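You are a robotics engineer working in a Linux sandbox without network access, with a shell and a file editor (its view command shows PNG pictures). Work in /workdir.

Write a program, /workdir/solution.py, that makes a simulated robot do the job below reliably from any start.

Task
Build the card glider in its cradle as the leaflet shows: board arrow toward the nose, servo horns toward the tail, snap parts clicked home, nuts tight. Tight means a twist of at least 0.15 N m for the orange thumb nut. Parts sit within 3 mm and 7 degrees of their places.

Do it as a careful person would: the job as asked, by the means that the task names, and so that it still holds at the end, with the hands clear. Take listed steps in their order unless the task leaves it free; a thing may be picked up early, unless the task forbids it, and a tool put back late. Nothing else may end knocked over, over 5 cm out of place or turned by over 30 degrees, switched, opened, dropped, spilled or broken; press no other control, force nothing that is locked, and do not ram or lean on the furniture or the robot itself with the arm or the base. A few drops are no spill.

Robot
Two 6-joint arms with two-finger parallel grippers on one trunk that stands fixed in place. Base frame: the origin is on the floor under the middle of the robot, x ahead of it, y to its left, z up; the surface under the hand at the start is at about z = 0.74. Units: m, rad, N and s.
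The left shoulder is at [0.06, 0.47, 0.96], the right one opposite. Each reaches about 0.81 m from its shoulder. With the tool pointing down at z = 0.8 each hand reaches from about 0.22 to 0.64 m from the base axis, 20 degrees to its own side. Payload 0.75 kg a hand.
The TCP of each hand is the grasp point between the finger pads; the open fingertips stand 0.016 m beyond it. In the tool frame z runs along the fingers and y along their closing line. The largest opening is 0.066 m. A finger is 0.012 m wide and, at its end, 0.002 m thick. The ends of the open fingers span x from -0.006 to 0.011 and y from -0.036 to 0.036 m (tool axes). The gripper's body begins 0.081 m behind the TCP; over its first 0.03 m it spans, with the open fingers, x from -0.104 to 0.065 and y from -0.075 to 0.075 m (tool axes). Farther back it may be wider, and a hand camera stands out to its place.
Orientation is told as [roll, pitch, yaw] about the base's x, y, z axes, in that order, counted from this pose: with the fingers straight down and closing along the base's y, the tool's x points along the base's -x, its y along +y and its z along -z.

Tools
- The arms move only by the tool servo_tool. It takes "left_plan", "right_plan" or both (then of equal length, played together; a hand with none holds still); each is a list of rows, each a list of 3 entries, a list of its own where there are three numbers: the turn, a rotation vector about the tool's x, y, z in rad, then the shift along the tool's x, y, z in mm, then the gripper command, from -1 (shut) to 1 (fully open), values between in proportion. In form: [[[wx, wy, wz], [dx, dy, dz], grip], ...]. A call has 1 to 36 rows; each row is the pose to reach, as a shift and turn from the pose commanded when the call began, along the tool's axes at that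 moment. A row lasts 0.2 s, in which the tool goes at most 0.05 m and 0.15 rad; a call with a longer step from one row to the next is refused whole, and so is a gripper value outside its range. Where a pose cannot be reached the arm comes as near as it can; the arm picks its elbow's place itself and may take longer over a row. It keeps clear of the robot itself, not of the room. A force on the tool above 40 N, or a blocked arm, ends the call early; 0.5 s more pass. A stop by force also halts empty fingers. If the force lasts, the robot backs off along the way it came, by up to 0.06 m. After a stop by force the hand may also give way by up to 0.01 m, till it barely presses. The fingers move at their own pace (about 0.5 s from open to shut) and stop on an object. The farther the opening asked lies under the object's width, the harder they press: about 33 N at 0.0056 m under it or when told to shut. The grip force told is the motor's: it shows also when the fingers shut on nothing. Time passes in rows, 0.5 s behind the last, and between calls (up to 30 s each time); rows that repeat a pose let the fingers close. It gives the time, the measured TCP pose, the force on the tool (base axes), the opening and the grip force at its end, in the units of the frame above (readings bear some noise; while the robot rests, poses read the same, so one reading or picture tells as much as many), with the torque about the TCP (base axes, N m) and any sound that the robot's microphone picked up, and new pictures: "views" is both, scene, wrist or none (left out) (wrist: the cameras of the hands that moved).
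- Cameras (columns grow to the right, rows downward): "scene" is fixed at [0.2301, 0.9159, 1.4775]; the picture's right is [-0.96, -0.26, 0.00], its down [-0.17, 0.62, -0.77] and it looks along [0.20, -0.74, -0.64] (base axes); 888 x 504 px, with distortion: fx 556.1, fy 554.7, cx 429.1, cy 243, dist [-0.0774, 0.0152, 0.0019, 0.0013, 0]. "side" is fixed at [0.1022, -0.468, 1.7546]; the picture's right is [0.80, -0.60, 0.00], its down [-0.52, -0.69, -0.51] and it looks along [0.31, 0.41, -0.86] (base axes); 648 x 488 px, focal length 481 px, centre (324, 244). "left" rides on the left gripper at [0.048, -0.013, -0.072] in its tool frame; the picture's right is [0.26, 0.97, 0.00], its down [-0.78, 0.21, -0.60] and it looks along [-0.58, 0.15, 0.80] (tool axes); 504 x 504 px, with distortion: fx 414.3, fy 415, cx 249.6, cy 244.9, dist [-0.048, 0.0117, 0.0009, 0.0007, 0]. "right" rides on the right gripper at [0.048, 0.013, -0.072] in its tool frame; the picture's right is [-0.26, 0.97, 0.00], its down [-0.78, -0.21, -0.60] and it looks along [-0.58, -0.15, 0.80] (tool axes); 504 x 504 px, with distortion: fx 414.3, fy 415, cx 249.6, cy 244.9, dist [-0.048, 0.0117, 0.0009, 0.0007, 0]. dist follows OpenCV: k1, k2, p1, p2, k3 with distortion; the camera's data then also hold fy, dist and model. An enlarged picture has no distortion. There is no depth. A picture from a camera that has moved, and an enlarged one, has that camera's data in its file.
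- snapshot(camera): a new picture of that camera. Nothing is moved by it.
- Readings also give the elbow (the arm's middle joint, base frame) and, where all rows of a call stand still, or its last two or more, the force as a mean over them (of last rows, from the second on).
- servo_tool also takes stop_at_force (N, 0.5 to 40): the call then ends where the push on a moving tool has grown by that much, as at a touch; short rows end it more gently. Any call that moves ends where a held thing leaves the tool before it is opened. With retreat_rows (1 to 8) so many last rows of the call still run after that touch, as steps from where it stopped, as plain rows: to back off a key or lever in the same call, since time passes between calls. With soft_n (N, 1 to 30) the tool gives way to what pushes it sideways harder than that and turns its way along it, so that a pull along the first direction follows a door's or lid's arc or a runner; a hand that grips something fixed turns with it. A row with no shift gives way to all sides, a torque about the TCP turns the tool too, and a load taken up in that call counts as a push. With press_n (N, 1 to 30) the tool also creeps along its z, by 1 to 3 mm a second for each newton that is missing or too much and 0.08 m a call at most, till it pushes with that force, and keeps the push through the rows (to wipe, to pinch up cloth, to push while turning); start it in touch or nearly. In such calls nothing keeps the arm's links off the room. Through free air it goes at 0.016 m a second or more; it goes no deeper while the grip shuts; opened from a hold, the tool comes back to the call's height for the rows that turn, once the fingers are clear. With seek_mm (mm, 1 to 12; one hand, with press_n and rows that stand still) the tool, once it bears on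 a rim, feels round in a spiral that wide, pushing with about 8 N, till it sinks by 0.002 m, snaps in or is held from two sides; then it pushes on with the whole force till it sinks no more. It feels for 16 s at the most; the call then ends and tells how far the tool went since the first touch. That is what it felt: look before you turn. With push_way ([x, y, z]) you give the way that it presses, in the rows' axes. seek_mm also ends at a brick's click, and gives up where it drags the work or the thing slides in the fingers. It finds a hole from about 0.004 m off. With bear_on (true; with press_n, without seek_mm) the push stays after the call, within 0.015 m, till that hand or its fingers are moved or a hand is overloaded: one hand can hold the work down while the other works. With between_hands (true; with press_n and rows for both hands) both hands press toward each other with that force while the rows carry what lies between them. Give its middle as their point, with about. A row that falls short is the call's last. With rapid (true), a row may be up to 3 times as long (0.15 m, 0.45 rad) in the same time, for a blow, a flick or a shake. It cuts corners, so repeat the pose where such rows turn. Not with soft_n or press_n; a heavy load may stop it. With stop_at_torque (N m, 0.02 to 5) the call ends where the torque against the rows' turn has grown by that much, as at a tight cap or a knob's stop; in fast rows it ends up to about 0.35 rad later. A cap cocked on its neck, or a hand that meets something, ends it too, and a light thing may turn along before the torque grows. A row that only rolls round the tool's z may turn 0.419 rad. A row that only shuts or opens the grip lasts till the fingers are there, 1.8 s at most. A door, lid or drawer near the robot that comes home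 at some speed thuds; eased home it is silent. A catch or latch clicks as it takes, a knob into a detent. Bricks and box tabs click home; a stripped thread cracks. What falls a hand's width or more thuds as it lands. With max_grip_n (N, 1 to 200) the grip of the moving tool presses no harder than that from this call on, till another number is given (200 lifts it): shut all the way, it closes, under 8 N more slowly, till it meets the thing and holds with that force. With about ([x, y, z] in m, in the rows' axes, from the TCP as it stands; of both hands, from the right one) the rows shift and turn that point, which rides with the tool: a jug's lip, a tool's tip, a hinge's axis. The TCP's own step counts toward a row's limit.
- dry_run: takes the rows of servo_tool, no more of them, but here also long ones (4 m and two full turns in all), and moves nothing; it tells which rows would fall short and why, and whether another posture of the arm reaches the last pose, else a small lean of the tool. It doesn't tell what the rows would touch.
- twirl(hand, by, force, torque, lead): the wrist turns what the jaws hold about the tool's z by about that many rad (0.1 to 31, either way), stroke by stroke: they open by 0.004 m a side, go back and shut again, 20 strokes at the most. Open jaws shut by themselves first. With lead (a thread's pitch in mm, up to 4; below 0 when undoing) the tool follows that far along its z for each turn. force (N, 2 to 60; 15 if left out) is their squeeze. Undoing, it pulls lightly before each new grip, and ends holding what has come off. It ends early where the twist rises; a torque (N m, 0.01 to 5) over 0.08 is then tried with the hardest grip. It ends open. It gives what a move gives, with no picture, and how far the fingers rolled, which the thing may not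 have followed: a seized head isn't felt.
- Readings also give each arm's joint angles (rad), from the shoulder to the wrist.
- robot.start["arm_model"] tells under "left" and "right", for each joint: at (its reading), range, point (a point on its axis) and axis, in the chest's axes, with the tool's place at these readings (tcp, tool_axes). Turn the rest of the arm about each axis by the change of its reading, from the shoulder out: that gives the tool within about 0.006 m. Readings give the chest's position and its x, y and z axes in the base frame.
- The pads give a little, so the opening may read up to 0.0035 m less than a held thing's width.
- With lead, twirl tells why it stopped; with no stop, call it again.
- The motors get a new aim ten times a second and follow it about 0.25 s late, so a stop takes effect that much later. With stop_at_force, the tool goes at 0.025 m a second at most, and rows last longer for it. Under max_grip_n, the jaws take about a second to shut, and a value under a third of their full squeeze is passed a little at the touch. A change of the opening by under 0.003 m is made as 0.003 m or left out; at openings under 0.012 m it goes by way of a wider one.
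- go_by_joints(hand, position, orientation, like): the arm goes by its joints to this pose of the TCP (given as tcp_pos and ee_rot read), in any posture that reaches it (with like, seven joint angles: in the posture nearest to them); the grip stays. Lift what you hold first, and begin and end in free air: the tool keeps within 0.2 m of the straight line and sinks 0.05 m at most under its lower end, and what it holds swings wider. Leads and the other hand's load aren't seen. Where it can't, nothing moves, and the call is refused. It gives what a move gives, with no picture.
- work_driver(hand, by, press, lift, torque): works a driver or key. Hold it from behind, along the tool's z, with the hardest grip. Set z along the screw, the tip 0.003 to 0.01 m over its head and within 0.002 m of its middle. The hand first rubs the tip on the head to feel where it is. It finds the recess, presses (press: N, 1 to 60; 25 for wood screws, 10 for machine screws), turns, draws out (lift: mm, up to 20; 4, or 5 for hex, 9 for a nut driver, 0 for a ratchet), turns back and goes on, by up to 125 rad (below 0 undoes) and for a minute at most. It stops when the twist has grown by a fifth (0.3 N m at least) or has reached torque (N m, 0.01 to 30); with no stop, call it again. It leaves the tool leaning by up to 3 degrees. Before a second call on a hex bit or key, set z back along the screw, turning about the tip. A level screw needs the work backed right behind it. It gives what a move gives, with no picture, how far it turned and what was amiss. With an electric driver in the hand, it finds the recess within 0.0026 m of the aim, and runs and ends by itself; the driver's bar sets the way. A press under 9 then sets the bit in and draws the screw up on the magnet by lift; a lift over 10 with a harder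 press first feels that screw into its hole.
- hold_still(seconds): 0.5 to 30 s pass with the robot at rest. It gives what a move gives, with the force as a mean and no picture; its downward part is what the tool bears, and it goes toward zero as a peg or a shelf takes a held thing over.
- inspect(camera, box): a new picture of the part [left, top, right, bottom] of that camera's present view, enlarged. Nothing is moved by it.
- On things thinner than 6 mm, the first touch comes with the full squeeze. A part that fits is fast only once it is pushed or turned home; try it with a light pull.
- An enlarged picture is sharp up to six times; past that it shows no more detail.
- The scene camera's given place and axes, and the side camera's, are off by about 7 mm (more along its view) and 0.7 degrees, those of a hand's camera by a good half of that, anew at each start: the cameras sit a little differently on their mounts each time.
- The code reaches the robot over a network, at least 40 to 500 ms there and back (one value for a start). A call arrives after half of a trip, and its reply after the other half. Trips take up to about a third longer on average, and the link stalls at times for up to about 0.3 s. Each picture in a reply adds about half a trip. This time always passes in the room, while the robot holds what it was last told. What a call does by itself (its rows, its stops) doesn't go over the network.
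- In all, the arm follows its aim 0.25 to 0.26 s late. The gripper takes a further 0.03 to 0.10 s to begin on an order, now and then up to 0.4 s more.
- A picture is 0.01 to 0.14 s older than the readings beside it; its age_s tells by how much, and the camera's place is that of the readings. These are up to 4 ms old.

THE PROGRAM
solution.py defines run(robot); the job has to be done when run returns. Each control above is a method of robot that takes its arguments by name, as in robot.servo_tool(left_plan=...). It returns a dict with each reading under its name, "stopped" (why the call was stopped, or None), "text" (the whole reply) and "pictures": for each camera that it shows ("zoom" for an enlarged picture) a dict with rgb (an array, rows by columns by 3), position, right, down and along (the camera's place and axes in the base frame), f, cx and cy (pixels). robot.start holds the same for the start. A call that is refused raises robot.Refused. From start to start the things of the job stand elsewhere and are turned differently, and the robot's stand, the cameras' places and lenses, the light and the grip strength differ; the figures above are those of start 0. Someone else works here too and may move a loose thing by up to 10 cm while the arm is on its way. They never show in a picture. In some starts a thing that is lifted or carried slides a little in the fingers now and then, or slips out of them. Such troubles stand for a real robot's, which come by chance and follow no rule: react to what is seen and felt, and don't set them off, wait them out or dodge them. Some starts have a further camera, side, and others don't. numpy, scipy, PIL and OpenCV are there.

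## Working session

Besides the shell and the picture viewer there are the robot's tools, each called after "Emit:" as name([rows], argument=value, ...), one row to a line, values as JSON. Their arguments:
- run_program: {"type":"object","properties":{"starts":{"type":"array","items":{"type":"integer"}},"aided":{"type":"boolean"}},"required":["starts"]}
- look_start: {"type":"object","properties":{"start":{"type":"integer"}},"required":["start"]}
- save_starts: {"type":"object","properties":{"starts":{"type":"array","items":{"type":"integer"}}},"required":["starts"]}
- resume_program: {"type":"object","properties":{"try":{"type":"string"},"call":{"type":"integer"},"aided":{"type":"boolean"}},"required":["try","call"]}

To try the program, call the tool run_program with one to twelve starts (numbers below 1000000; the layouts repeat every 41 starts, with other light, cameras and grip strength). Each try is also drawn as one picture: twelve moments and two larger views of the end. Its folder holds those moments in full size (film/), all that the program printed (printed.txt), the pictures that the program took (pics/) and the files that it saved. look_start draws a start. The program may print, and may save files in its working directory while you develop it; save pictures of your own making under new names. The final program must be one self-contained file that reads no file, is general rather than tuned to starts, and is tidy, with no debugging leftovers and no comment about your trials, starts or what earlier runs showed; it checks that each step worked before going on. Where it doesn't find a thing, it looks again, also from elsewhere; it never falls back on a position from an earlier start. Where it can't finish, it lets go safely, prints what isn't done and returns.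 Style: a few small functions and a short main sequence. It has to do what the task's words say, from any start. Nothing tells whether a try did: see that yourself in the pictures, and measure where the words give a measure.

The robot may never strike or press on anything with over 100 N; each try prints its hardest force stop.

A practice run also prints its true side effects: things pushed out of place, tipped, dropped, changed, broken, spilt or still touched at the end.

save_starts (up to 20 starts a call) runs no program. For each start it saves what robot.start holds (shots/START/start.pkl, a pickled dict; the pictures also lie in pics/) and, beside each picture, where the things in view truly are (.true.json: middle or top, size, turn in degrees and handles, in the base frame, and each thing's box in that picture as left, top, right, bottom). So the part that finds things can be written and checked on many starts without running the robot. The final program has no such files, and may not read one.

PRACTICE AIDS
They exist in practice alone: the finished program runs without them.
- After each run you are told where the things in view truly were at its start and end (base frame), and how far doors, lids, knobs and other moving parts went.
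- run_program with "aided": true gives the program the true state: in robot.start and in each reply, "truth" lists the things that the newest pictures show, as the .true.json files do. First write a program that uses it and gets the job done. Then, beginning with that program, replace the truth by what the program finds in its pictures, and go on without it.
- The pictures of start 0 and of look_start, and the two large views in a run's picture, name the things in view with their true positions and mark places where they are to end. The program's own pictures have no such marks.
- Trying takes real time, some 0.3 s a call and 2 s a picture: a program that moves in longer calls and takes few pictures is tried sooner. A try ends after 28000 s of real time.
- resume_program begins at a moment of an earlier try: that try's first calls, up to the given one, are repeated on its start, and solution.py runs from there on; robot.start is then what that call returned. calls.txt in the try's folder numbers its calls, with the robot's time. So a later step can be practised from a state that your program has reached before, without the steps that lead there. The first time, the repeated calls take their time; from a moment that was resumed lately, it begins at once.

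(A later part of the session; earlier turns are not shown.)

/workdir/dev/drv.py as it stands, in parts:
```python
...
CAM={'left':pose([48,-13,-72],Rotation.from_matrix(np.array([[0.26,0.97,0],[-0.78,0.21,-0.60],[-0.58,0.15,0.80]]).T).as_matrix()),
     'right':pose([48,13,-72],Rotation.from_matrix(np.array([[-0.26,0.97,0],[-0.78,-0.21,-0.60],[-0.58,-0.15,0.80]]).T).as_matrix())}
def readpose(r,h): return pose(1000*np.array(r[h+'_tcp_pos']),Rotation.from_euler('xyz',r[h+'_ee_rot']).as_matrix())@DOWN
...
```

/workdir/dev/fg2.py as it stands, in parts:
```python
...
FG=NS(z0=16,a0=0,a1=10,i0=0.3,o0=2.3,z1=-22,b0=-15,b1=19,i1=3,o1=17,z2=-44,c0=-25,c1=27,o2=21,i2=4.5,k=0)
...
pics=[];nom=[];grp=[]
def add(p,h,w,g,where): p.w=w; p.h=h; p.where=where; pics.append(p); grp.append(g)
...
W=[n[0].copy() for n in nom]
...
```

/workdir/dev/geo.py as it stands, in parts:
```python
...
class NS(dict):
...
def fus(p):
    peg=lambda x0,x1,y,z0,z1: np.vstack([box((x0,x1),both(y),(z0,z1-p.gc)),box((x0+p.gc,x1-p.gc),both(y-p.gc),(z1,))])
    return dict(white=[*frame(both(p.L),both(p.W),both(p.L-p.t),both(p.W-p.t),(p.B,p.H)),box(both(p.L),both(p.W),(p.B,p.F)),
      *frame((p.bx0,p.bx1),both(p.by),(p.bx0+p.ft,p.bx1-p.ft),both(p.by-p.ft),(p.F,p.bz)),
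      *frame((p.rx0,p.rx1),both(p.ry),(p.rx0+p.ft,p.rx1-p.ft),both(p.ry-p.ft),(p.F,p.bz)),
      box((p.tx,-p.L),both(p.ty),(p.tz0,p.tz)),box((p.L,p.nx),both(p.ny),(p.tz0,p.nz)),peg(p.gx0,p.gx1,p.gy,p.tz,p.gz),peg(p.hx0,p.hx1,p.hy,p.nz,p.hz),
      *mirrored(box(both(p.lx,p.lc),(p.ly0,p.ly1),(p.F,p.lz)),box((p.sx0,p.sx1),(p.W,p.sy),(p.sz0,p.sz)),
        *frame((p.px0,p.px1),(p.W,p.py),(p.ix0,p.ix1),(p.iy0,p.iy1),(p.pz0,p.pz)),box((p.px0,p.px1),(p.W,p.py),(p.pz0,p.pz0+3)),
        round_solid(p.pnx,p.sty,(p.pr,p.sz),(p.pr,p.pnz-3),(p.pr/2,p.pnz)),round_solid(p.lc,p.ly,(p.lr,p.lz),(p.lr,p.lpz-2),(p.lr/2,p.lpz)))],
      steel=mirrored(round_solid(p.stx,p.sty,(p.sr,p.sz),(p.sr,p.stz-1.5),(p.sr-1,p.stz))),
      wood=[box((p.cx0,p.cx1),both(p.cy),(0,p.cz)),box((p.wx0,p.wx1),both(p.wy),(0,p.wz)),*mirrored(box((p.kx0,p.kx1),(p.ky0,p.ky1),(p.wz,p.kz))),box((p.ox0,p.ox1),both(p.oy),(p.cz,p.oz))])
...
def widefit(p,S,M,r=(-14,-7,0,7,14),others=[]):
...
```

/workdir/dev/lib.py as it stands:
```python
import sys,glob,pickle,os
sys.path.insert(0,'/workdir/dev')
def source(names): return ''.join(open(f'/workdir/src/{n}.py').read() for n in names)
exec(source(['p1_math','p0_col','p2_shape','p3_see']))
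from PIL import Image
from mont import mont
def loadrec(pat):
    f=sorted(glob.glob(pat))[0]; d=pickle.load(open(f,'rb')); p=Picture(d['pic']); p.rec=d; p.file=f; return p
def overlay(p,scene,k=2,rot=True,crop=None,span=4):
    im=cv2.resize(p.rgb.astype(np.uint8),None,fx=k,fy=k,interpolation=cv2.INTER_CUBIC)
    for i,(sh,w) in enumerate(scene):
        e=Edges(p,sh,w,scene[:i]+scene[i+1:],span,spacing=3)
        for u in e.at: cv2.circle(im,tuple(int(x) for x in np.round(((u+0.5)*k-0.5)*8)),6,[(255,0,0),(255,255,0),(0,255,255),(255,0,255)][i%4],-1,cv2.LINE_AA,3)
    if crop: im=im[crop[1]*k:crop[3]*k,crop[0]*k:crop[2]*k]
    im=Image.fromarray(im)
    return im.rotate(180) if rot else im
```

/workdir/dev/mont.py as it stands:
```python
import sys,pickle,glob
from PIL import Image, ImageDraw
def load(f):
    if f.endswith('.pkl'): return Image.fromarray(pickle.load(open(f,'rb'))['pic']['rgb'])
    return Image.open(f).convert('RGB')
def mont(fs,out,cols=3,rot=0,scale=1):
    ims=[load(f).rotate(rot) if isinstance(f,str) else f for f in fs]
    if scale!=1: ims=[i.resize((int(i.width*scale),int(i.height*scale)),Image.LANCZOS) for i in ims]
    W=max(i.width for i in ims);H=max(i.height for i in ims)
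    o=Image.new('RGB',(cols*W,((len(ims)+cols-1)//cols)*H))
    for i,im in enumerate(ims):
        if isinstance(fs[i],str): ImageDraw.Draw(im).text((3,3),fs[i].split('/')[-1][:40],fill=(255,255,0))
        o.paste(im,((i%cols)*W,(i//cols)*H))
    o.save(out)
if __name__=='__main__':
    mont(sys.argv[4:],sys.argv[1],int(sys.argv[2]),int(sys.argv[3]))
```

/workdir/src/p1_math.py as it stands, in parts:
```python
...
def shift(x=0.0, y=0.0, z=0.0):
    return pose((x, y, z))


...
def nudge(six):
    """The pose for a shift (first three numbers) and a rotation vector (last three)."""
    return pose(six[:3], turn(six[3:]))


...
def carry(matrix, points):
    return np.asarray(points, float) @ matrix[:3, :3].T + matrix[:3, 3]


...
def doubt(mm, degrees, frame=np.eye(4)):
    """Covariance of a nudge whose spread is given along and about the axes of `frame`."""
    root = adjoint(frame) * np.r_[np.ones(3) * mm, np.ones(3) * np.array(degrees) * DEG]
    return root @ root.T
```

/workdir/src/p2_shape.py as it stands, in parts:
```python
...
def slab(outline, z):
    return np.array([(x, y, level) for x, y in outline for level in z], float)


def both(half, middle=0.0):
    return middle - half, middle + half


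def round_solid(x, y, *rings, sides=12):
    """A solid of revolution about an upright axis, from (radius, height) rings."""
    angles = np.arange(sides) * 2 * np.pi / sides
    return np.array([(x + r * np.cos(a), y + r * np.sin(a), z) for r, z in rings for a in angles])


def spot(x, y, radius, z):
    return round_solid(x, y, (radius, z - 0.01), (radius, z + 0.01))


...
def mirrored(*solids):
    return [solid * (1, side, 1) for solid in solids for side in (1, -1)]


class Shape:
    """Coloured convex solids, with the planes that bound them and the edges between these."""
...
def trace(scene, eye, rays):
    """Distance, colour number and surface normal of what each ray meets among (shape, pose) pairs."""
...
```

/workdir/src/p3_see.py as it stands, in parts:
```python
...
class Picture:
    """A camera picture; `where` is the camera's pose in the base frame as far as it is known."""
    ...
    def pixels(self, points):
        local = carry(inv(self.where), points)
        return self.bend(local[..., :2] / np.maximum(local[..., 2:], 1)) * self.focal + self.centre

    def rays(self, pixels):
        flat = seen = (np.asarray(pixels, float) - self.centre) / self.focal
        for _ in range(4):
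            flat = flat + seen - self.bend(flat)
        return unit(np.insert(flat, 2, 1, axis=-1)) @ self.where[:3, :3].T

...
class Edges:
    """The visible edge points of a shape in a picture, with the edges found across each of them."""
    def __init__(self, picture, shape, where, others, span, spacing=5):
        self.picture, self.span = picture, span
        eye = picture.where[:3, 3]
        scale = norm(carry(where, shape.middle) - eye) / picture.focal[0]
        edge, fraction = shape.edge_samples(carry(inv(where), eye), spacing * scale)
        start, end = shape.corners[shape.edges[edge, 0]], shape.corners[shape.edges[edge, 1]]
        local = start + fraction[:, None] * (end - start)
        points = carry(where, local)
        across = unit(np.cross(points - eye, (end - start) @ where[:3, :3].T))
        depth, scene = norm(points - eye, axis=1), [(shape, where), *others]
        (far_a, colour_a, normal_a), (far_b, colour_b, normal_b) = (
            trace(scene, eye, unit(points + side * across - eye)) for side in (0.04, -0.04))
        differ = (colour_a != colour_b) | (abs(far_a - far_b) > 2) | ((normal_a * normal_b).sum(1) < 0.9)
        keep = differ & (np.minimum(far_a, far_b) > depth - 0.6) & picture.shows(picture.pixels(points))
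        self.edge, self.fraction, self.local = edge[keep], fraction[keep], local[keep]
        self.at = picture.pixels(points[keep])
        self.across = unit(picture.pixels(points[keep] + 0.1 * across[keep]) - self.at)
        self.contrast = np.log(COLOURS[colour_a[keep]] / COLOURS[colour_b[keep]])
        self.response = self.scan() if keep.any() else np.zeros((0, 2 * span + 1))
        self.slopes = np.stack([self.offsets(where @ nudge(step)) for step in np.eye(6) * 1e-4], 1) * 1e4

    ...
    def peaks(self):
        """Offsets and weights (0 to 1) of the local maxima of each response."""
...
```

View /workdir/tmp/a.png

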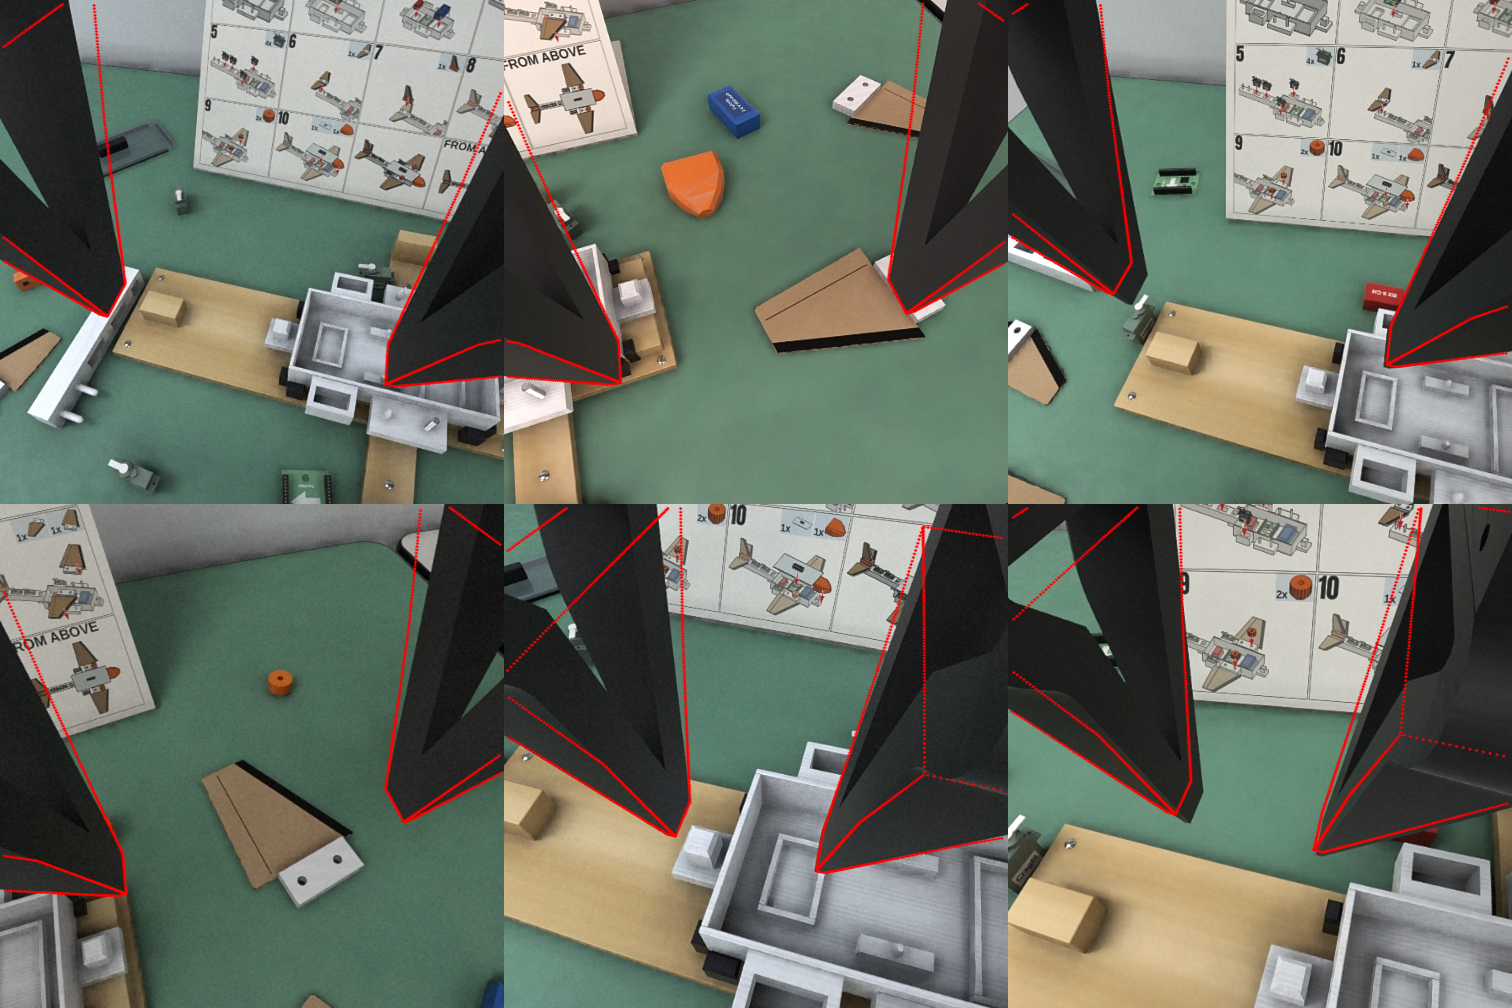

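```bash
cd /workdir; cat > dev/fg3.py <<'E'
from fg2 import *
FG.update(i1=5.5,o1=19,i2=8.5,o2=24)
def finger(p,w):
    ring=lambda x0,x1,i,o,z: box((x0,x1),(w/2+i,w/2+o),(z,))
    f=(p.z0-p.z1)/(p.z0-p.z2); mix=lambda a,b:a+f*(b-a)
    r=[ring(p.a0,p.a1,p.i0,p.o0,p.z0),ring(mix(p.a0,p.c0),p.b1,mix(p.i0,p.i2),p.o1,p.z1),ring(p.c0,p.c1,p.i2,p.o2,p.z2)]
    return dict(finger=mirrored(np.vstack(r[:2]),np.vstack(r[1:])))
for k in('b0','i1','k'): del FG[k]
for f in sorted(glob.glob('/workdir/runs/009_start0/rec*Z_hand*')):
    q=loadrec(f); add(q,'x',66,len(W),q.where); T=readpose(q.rec['read'],'right'); nom.append((T,doubt(15,3))); W.append(T.copy())
P=FG; keys=[k for k in P if k not in('z2','z0')]; P0=np.array([P[k] for k in keys],float); G=len(W)
S=Shape(**finger(P,66))
for i,p in enumerate(pics):
    if p.w>65 and (i<48 or p.h=='x'):
        g=grp[i]
        if p.h=='x': W[g]=widefit(p,S,W[g],r=(-24,-16,-8,0,8,16,24)).where; nom[g]=(W[g].copy(),doubt(10,2))
        else: W[g]=Fit([(p,[])],S,np.eye(4),nom[g][1],(50,20,8)).where
for it,span in enumerate([16,12,8,6,4,4]):
    Js=[];off=[];wt=[]
    for p,g in zip(pics,grp):
        cor=lambda q: np.vstack(finger(q,p.w)['finger']); S=Shape(**finger(P,p.w))
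        dC=np.stack([(cor(NS({**P,k:P[k]+1e-3}))-S.corners)/1e-3 for k in keys],-1)
        e=Edges(p,S,W[g],[],span,spacing=2 if p.h=='x' else 8)
        d=dC[S.edges[e.edge,0]]*(1-e.fraction[:,None,None])+dC[S.edges[e.edge,1]]*e.fraction[:,None,None]
        J=np.zeros((len(e.at),len(keys)+6*G)); J[:,:len(keys)]=np.einsum('ni,nik->nk',e.slopes[:,:3],d); J[:,len(keys)+6*g:][:,:6]=e.slopes
        k=norm(e.contrast,axis=1)>0.5
        o,ww=e.peaks(); Js.append(J[k]);off.append(o[k]);wt.append(ww[k])
    J=np.vstack(Js);o=np.vstack(off);w=np.vstack(wt); x=np.zeros(J.shape[1])
    from scipy.linalg import block_diag
    prior=block_diag(np.eye(len(keys))/4,*[inv(n[1])*5 for n in nom]); mean=np.r_[P0-np.array([P[k] for k in keys]),np.concatenate([gap(W[g],nom[g][0]) for g in range(G)])]
    for width in np.geomspace(span*0.6,1,8):
        pull=w*np.exp(-.5*((o-(J@x)[:,None])/width)**2); aim=o[np.arange(len(o)),pull.argmax(1)]; pull=pull.max(1)
        A=(J.T*pull)@J/width**2+prior; x=np.linalg.solve(A,J.T@(pull*aim)/width**2+prior@mean)
    for k,dx in zip(keys,x): P[k]+=dx
    for g in range(G): W[g]=W[g]@nudge(x[len(keys)+6*g:][:6])
    print(round(pull.mean(),3),','.join(f'{k}={P[k]:.2f}' for k in keys))
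E=np.array([gap(CAM[pics[g].h],inv(W[g])@CAM[pics[g].h]) for g in range(48)]); E[:,3:]/=DEG
print(E.mean(0),E.std(0),np.abs(E).max(0))
ims=[overlay(pics[i],[(Shape(**finger(P,pics[i].w)),W[grp[i]])],1) for i in (0,3,54,-1,-2,-3)]
mont(ims,'/workdir/tmp/a.png',3)
E
python3 dev/fg3.py
```

```text
0.816 a0=-1.18,a1=8.78,i0=-0.17,o0=1.69,z1=-22.64,b1=16.51,o1=18.47,c0=-22.53,c1=23.91,o2=22.59,i2=5.89
0.807 a0=-1.37,a1=8.66,i0=-0.05,o0=1.78,z1=-22.53,b1=16.31,o1=18.89,c0=-22.23,c1=23.56,o2=23.12,i2=5.75
0.814 a0=-1.42,a1=8.61,i0=-0.01,o0=1.78,z1=-22.46,b1=16.38,o1=18.64,c0=-22.21,c1=23.15,o2=23.59,i2=5.72
0.811 a0=-1.40,a1=8.62,i0=0.00,o0=1.78,z1=-22.35,b1=16.33,o1=18.58,c0=-22.28,c1=22.78,o2=24.08,i2=5.73
0.81 a0=-1.42,a1=8.62,i0=0.02,o0=1.75,z1=-22.23,b1=16.32,o1=18.50,c0=-22.18,c1=22.59,o2=24.37,i2=5.70
0.815 a0=-1.40,a1=8.62,i0=0.01,o0=1.77,z1=-22.08,b1=16.31,o1=18.40,c0=-22.30,c1=22.45,o2=24.61,i2=5.75
[ 0.15  0.13 -0.5  -0.03 -0.    0.02] [2.13 2.11 4.77 0.17 0.17 0.26] [ 4.86  5.41 10.75  0.61  0.51  0.69]
```

View /workdir/tmp/a.png

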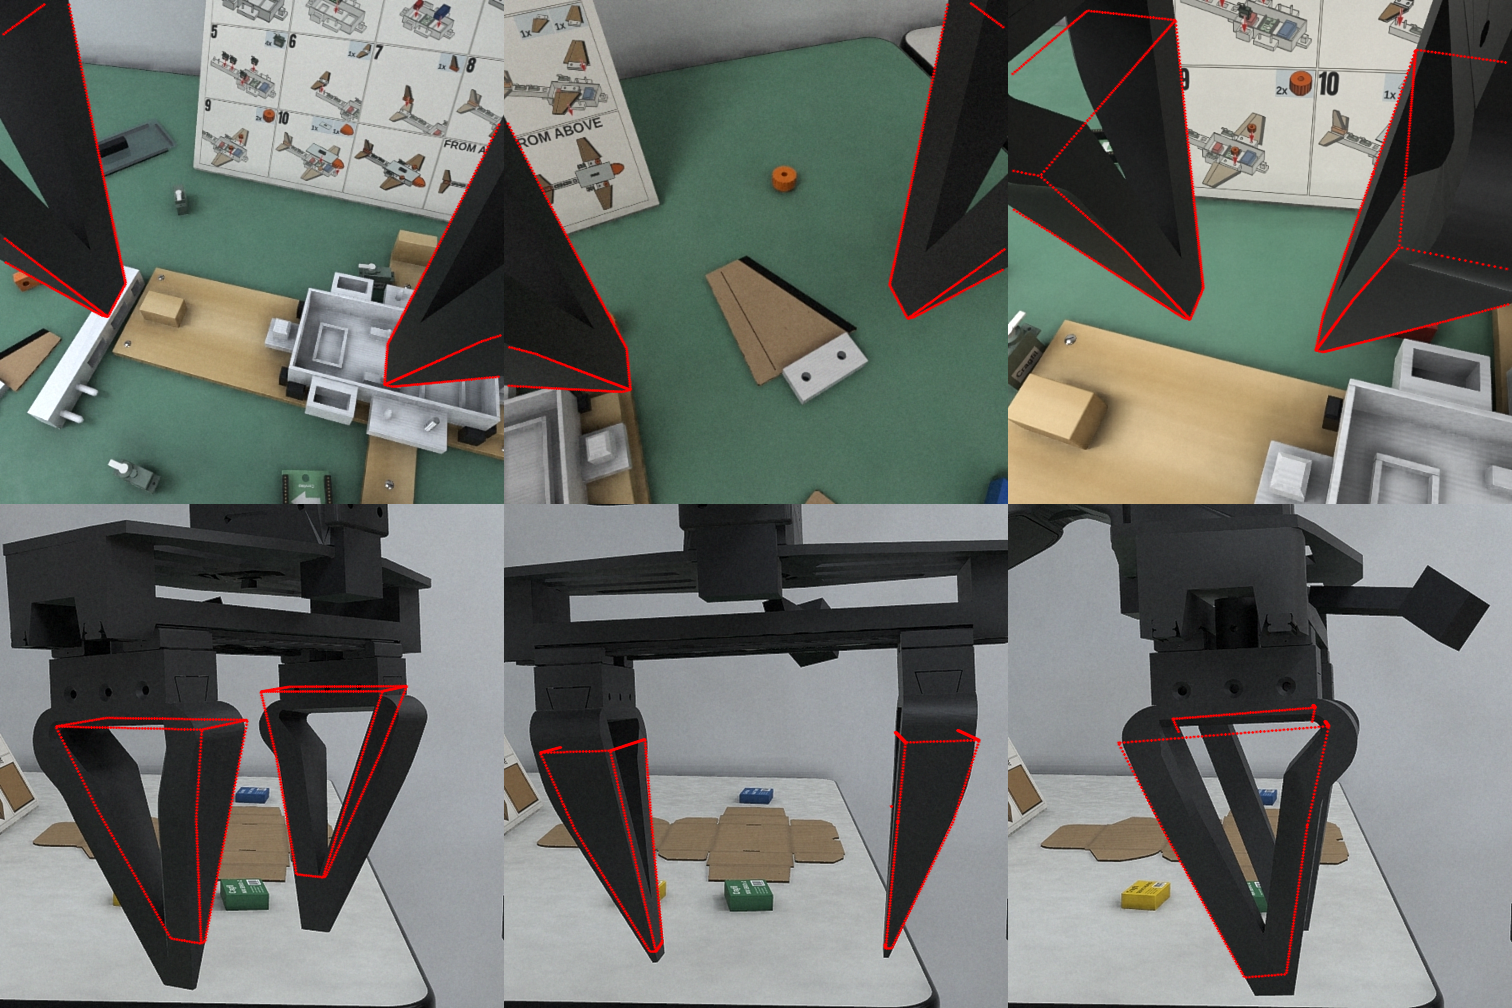

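```bash
cd /workdir; cat > dev/orth.py <<'E'
from lib import *
def ortho(p,z=740,k=0.42):
    xs=np.arange(950,150,-1/k); ys=np.arange(750,-600,-1/k)
    X,Y=np.meshgrid(xs,ys,indexing='ij'); px=p.pixels(np.stack([X,Y,X*0+z],-1)).astype(np.float32)
    return Image.fromarray(cv2.remap(p.rgb,px,None,cv2.INTER_LINEAR).astype(np.uint8))
if __name__=='__main__':
    ims=[]
    for s in map(int,sys.argv[2:]):
        st=pickle.load(open(f'/workdir/shots/{s}/start.pkl','rb')); ims.append(ortho(Picture(st['pictures'][sys.argv[1]])))
    mont(ims,'/workdir/tmp/a.png',3)
E
python3 dev/orth.py scene 1 2 3 4 5 6 7 8 9 10 11 12
```

```text
(no output)
```

View /workdir/tmp/a.png

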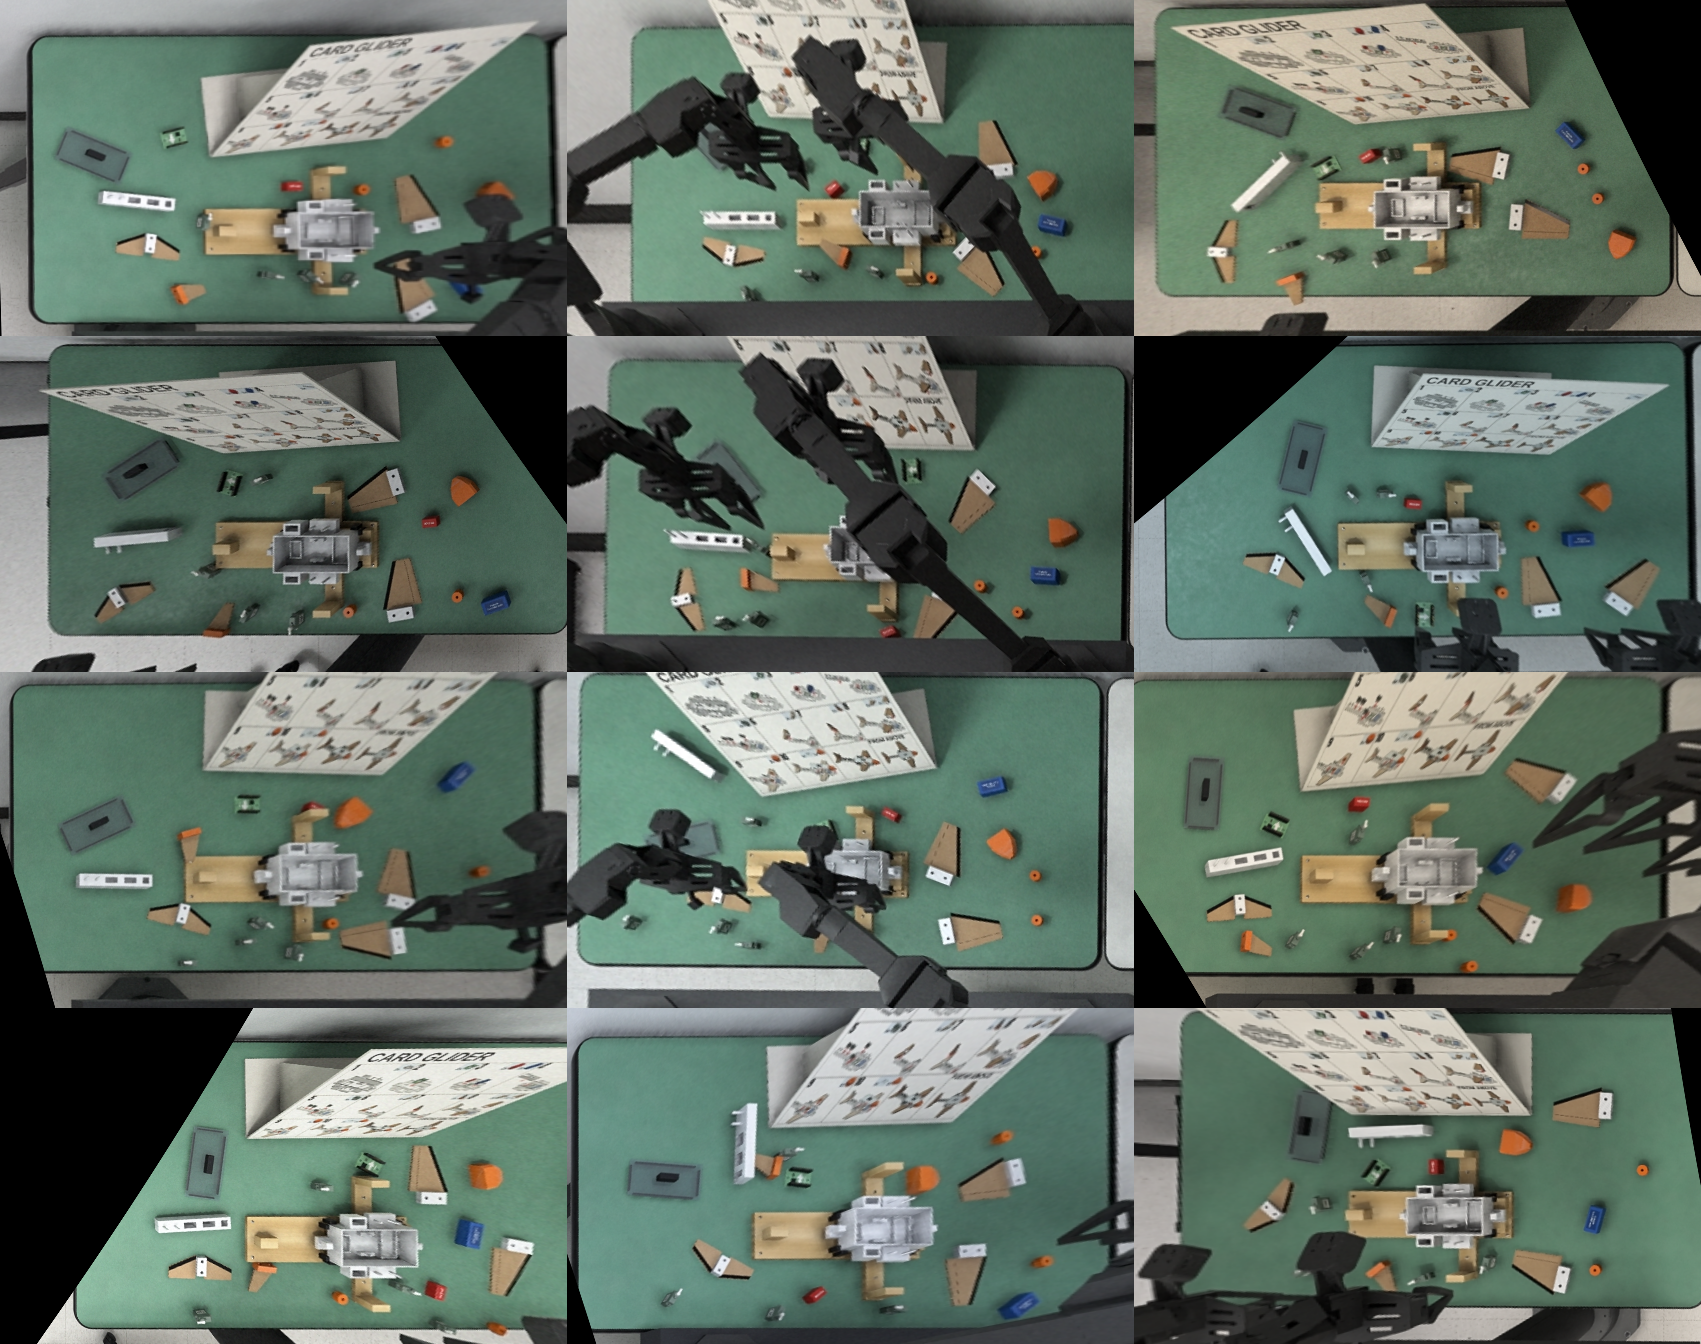

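```bash
cd /workdir; python3 - <<'E'
import sys; sys.path.insert(0,'dev')
from lib import *
fs=sorted(glob.glob('runs/009_start[02]/rec*cal*'))
mont([fs[i] for i in (1,6,13,15,26,30,41,45)],'tmp/a.png',4,180,0.9)
print([fs[i] for i in (1,6,13,15,26,30,41,45)])
P=pickle.load(open('tmp/fus.pkl','rb')) if 0 else None
E
```

```text
['runs/009_start0/rec007_left_cal1.pkl', 'runs/009_start0/rec012_left_cal6.pkl', 'runs/009_start0/rec019_right_cal1.pkl', 'runs/009_start0/rec021_right_cal3.pkl', 'runs/009_start2/rec002_left_cal2.pkl', 'runs/009_start2/rec006_left_cal6.pkl', 'runs/009_start2/rec017_right_cal1.pkl', 'runs/009_start2/rec021_right_cal5.pkl']
```

View /workdir/tmp/a.png

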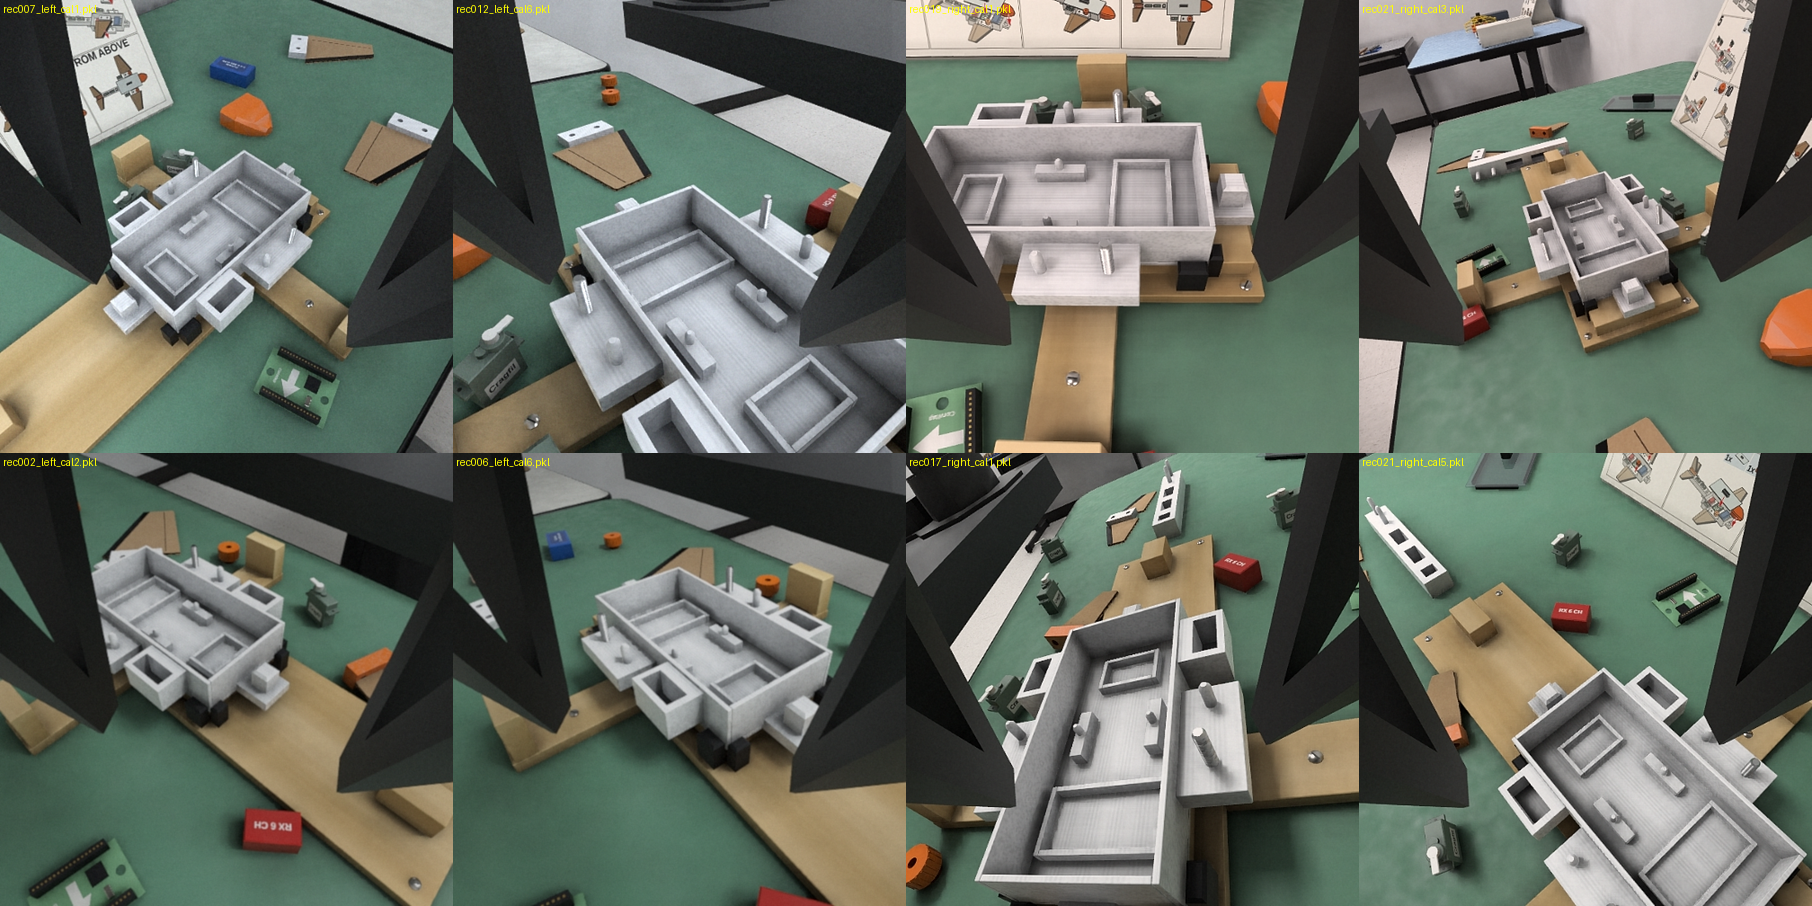

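```bash
cd /workdir; cat > src/p0_col.py <<'E'
# Each colour as seen against the table: log brightness, log red/green, log blue/green, then their spreads.
TINTS = {
    'table': (0.0, 0.0, 0.0, 0.45, 0.09, 0.06),
    'white': (0.5, 0.47, 0.28, 0.35, 0.10, 0.08),
    'wood': (0.25, 0.72, -0.25, 0.35, 0.12, 0.15),
    'card': (0.2, 0.75, -0.1, 0.3, 0.12, 0.12),
    'orange': (0.1, 1.3, -0.7, 0.35, 0.25, 0.4),
    'red': (-0.3, 1.9, 0.3, 0.4, 0.4, 0.2),
    'blue': (-0.4, -0.2, 1.0, 0.4, 0.3, 0.25),
    'black': (-1.4, 0.42, 0.25, 0.5, 0.15, 0.15),
    'pcb': (0.1, 0.05, -0.05, 0.35, 0.12, 0.08),
    'grey': (-0.4, 0.28, 0.14, 0.4, 0.10, 0.07),
    'glass': (-0.3, 0.18, 0.2, 0.3, 0.10, 0.06),
    'hole': (-0.5, 0.4, 0.2, 0.7, 0.3, 0.2),
    'label': (0.1, 0.4, 0.2, 0.4, 0.12, 0.08),
    'finger': (-1.3, 0.45, 0.25, 0.5, 0.15, 0.15)}
COLOUR_INDEX = {name: i for i, name in enumerate(TINTS)}
TINT, TINT_SPREAD = np.hsplit(np.array(list(TINTS.values())), 2)
LOG_RGB = TINT @ np.array([[3, 3, 3], [2, -1, -1], [-1, -1, 2]]) / 3
E
sed -i 's/self.contrast = np.log(COLOURS\[colour_a\[keep\]\] \/ COLOURS\[colour_b\[keep\]\])/self.contrast = LOG_RGB[colour_a[keep]] - LOG_RGB[colour_b[keep]]/' src/p3_see.py
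sed -i 's/      steel=mirrored(round_solid(p.stx/      label=mirrored(round_solid(p.stx/' dev/geo.py
cat > src/p3_shapes.py <<'E'
# ---------------------------------------------------------------- the kit (x to the nose, z up, origin underneath)


def peg(x, y, radius, foot, top):
    return round_solid(x, y, (radius, foot), (radius, top - radius), (radius / 2, top))


def bevelled(x, y, z, foot, top):
    """A box with its lower and upper edges cut back."""
    inset = lambda cut, level: box((x[0] + cut, x[1] - cut), (y[0] + cut, y[1] - cut), (level,))
    return np.vstack([box(x, y, (z[0] + foot, z[1] - top)), inset(foot, z[0]), inset(top, z[1])])


def card_panel(root, tip):
    """A swept card and its black leading edge, from (trailing x, leading x, y) at root and tip."""
    strip = lambda a, b: slab([(a(*root[:2]), root[2]), (b(*root[:2]), root[2]),
                               (a(*tip[:2]), tip[2]), (b(*tip[:2]), tip[2])], (0, 3))
    border = lambda trailing, leading: leading - 9
    return strip(min, border), strip(border, max)


def wing(side):
    card, edge = (solid * (1, side, 1) for solid in card_panel((-51, 43, 14), (-41, 1, 124)))
    return Shape(white=[box(both(30), both(14), (0, 10))], hole=[spot(x, 0, 3.7, 10) for x in (15, -18)],
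                 card=[card], black=[edge])


def nose_section(x, half, foot, top, cut):
    return np.vstack([box((x,), both(half), (foot + 2, top - cut)), box((x,), both(half - cut), (top,)),
                      box((x,), both(half - 2), (foot,))])


def fingers(opening):
    sections = [(-1.4, 8.6, 0, 1.8, 16), (-14.7, 16.3, 3.7, 18.4, -22.1), (-22.3, 22.5, 5.8, 24.6, -44),
                (-25, 27, 6, 24, -52), (-19, 19, 7, 24, -81)]
    rings = [box((x0, x1), (opening / 2 + inner, opening / 2 + outer), (z,)) for x0, x1, inner, outer, z in sections]
    return Shape(finger=mirrored(*map(np.vstack, zip(rings, rings[1:]))))


TAIL_CARD, TAIL_EDGE = card_panel((-32, 24, 11), (-32, -6, 75))
SHAPES = {
    'board': Shape(
        pcb=[box(both(20), both(29), (0, 1.6))], hole=[spot(0, y, 3.2, 1.6) for y in (23, -23)],
        black=[box(x, both(24), (1.6, 10.5)) for x in ((15, 20), (-20, -15))] + [box((-12, -1), (5, 16), (1.6, 3))],
        white=[box((-11, 1), (-8, -2), (1.6, 1.62)), slab([(1, -13), (1, 3), (13, -5)], (1.6, 1.62))]),
    'receiver': Shape(red=[bevelled(both(10), both(17), (0, 20), 1.5, 0.8)]),
    'battery': Shape(blue=[bevelled(both(15), both(30), (0, 22), 1.5, 1.5)]),
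    'boom': Shape(white=[
        *[box(x, both(14), (0, 22)) for x in ((-84.5, -24.9), (3.9, 19.1), (47.9, 62.2), (76.8, 84.5))],
        *mirrored(box((-24.9, 47.9), (6.9, 14), (0, 22)), box((62.2, 76.8), (7.3, 14), (0, 22))),
        box((-24.9, 47.9), both(14), (0, 3)), *[peg(x, 0, 3, 22, 44) for x in (-72.5, -46.5)]]),
    'servo': Shape(
        grey=[bevelled(both(14), both(6.5), (0, 27), 1, 0), box(both(19), both(6.5), (19, 21)),
              round_solid(-7.5, 0, (6.2, 27), (6.2, 31))],
        white=[round_solid(-7.5, 0, (3.6, 31), (3.6, 35)), box((-21, -7.5), both(2.5), (33, 34.5))],
        label=[box(both(10), both(6.51), (5.5, 15.5))]),
    'tailplane': Shape(white=[box(both(22), both(11), (0, 10))], hole=[spot(x, 0, 3.5, 10) for x in (13, -13)],
                       card=mirrored(TAIL_CARD), black=mirrored(TAIL_EDGE)),
    'fin': Shape(orange=[box(both(22), both(9), (0, 14))], hole=[spot(x, 0, 3.8, 0) for x in (13, -13)],
                 card=[np.vstack([box((-22, 22), both(1.5), (14,)), box((-26, -6), both(1.5), (72,))])]),
    'left wing': wing(1),
    'right wing': wing(-1),
    'nut': Shape(orange=[round_solid(0, 0, (12, 6), (12, 18), sides=20), round_solid(0, 0, (7, 0), (7, 6))],
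                 hole=[spot(0, 0, 3.3, 18)]),
    'hatch': Shape(glass=[box(both(85), both(42), (5, 7))], black=[box(both(22), both(7), (7, 23))]),
    'nose': Shape(orange=[np.vstack([nose_section(-29.5, 28, 0, 24, 4), nose_section(-4.5, 28, 0, 24, 4),
                                     nose_section(15.5, 19, 0.2, 19, 4), nose_section(29.5, 7, 2, 12, 3.5)])])}
E
cat > src/p3_spot.py <<'E'
# ---------------------------------------------------------------- finding shapes by their colours


def likeness(picture):
    """For each colour, how strongly each pixel has it rather than the table's (or, for the table, any other)."""
    red, green, blue = np.moveaxis(np.log(picture.smooth + 6), 2, 0)
    tint = np.dstack([(red + green + blue) / 3, red - green, blue - green])
    greenish = (tint[..., 1] < -0.2) & (tint[..., 2] < 0) & (tint[..., 0] > 3.6)
    tint -= np.median(tint[greenish], axis=0) if greenish.sum() > 500 else (4.6, -0.45, -0.25)
    density = np.array([np.exp(-0.5 * (((tint - middle) / spread) ** 2).sum(2)) / spread.prod()
                        for middle, spread in zip(TINT, TINT_SPREAD)], np.float32)
    rival = np.array([density[1:].max(0) / 4] + [density[0] + density.max(0) / 8] * (len(TINT) - 1))
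    return density / (density + rival + 0.5)


def match(picture, shape, where, reach):
    """Slides the shape over the picture by up to `reach` mm; the best agreement of colours and the pose for it."""
    eye, middle = picture.where[:3, 3], carry(where, shape.middle)
    scale = picture.focal[0] / norm(middle - eye)
    step = max(1, int(scale * shape.radius / 16))
    outline = picture.pixels(carry(where, shape.corners))
    low, high = outline.min(0).astype(int) - 3 * step, outline.max(0).astype(int) + 3 * step
    grid = np.stack(np.meshgrid(*(np.arange(a, b + 1, step) for a, b in zip(low, high))), -1)
    colour = trace([(shape, where)], eye, picture.rays(grid.reshape(-1, 2)))[1].reshape(grid.shape[:2])
    near = cv2.dilate((colour > 0).astype(np.uint8), np.ones((5, 5))) > 0
    lags = np.arange(-int(reach * scale / step), int(reach * scale / step) + 1) * step
    lags = np.stack(np.meshgrid(lags, lags), -1).reshape(-1, 2)
    at = np.clip(grid[near] + lags[:, None], 0, np.array(picture.rgb.shape[1::-1]) - 1)
    at, colour = at[..., 1] * picture.rgb.shape[1] + at[..., 0], colour[near]
    members = (colour[:, None] == np.unique(colour)).astype(np.float32)
    seen = picture.clear.ravel()[at].astype(np.float32)
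    counts = seen @ members
    share = ((picture.likeness.reshape(len(TINT), -1)[colour, at] * seen) @ members + 0.3) / (counts + 1)
    weight = np.sqrt(members.sum(0))
    score = np.exp(np.log(share) @ weight / weight.sum()) * np.minimum(seen.mean(1) / 0.7, 1)
    ray = picture.rays(picture.pixels(middle) + lags[score.argmax()])
    return score.max(), shift(*(eye + ray * (middle[2] - eye[2]) / ray[2] - middle)) @ where
E
python3 - <<'E'
import sys; sys.path.insert(0,'/workdir/dev')
from lib import *
P=pickle.load(open('/workdir/tmp/fus.pkl','rb')) if 0 else None
E
cat dev/g3.py
```

```text
from geo import *
FUS.update(wx0=-3,wx1=37,kx0=-3,kx1=37,kz=42,cx1=115,cx0=-275,ox0=-262,ox1=-222,oy=12)
pics=[loadrec('/workdir/runs/005_start0/rec%03d*'%i) for i in range(21)]; groups=[i//3 for i in range(21)]
wh=pickle.load(open('/workdir/tmp/wh.pkl','rb')); S=Shape(**fus(FUS))
for i in range(22,34):
    p=loadrec('/workdir/runs/007_start1/rec%03d*'%i)
    if 'Z_' in p.file: pics.append(p); groups.append(groups[-1]); continue
    f=widefit(p,S,shift(425,-25,740)@spin(z=-np.pi/2),r=(-20,-10,0,10,20)); print(i,round(f.score,2),f.where[:3,3].round(1))
    pics.append(p); groups.append(len(wh)); wh.append(f.where)
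bundle(fus,FUS,pics,wh,fixed=['L'],iters=8,span=6,sig=3,groups=groups)
pickle.dump((dict(FUS),wh,groups,[p.file for p in pics]),open('/workdir/tmp/fus.pkl','wb'))
S=Shape(**fus(FUS))
mont([overlay(pics[i],[(S,wh[groups[i]])],k=1) for i in (21,22,23,24,25,27,29,31)],'/workdir/tmp/b.png',4)
```

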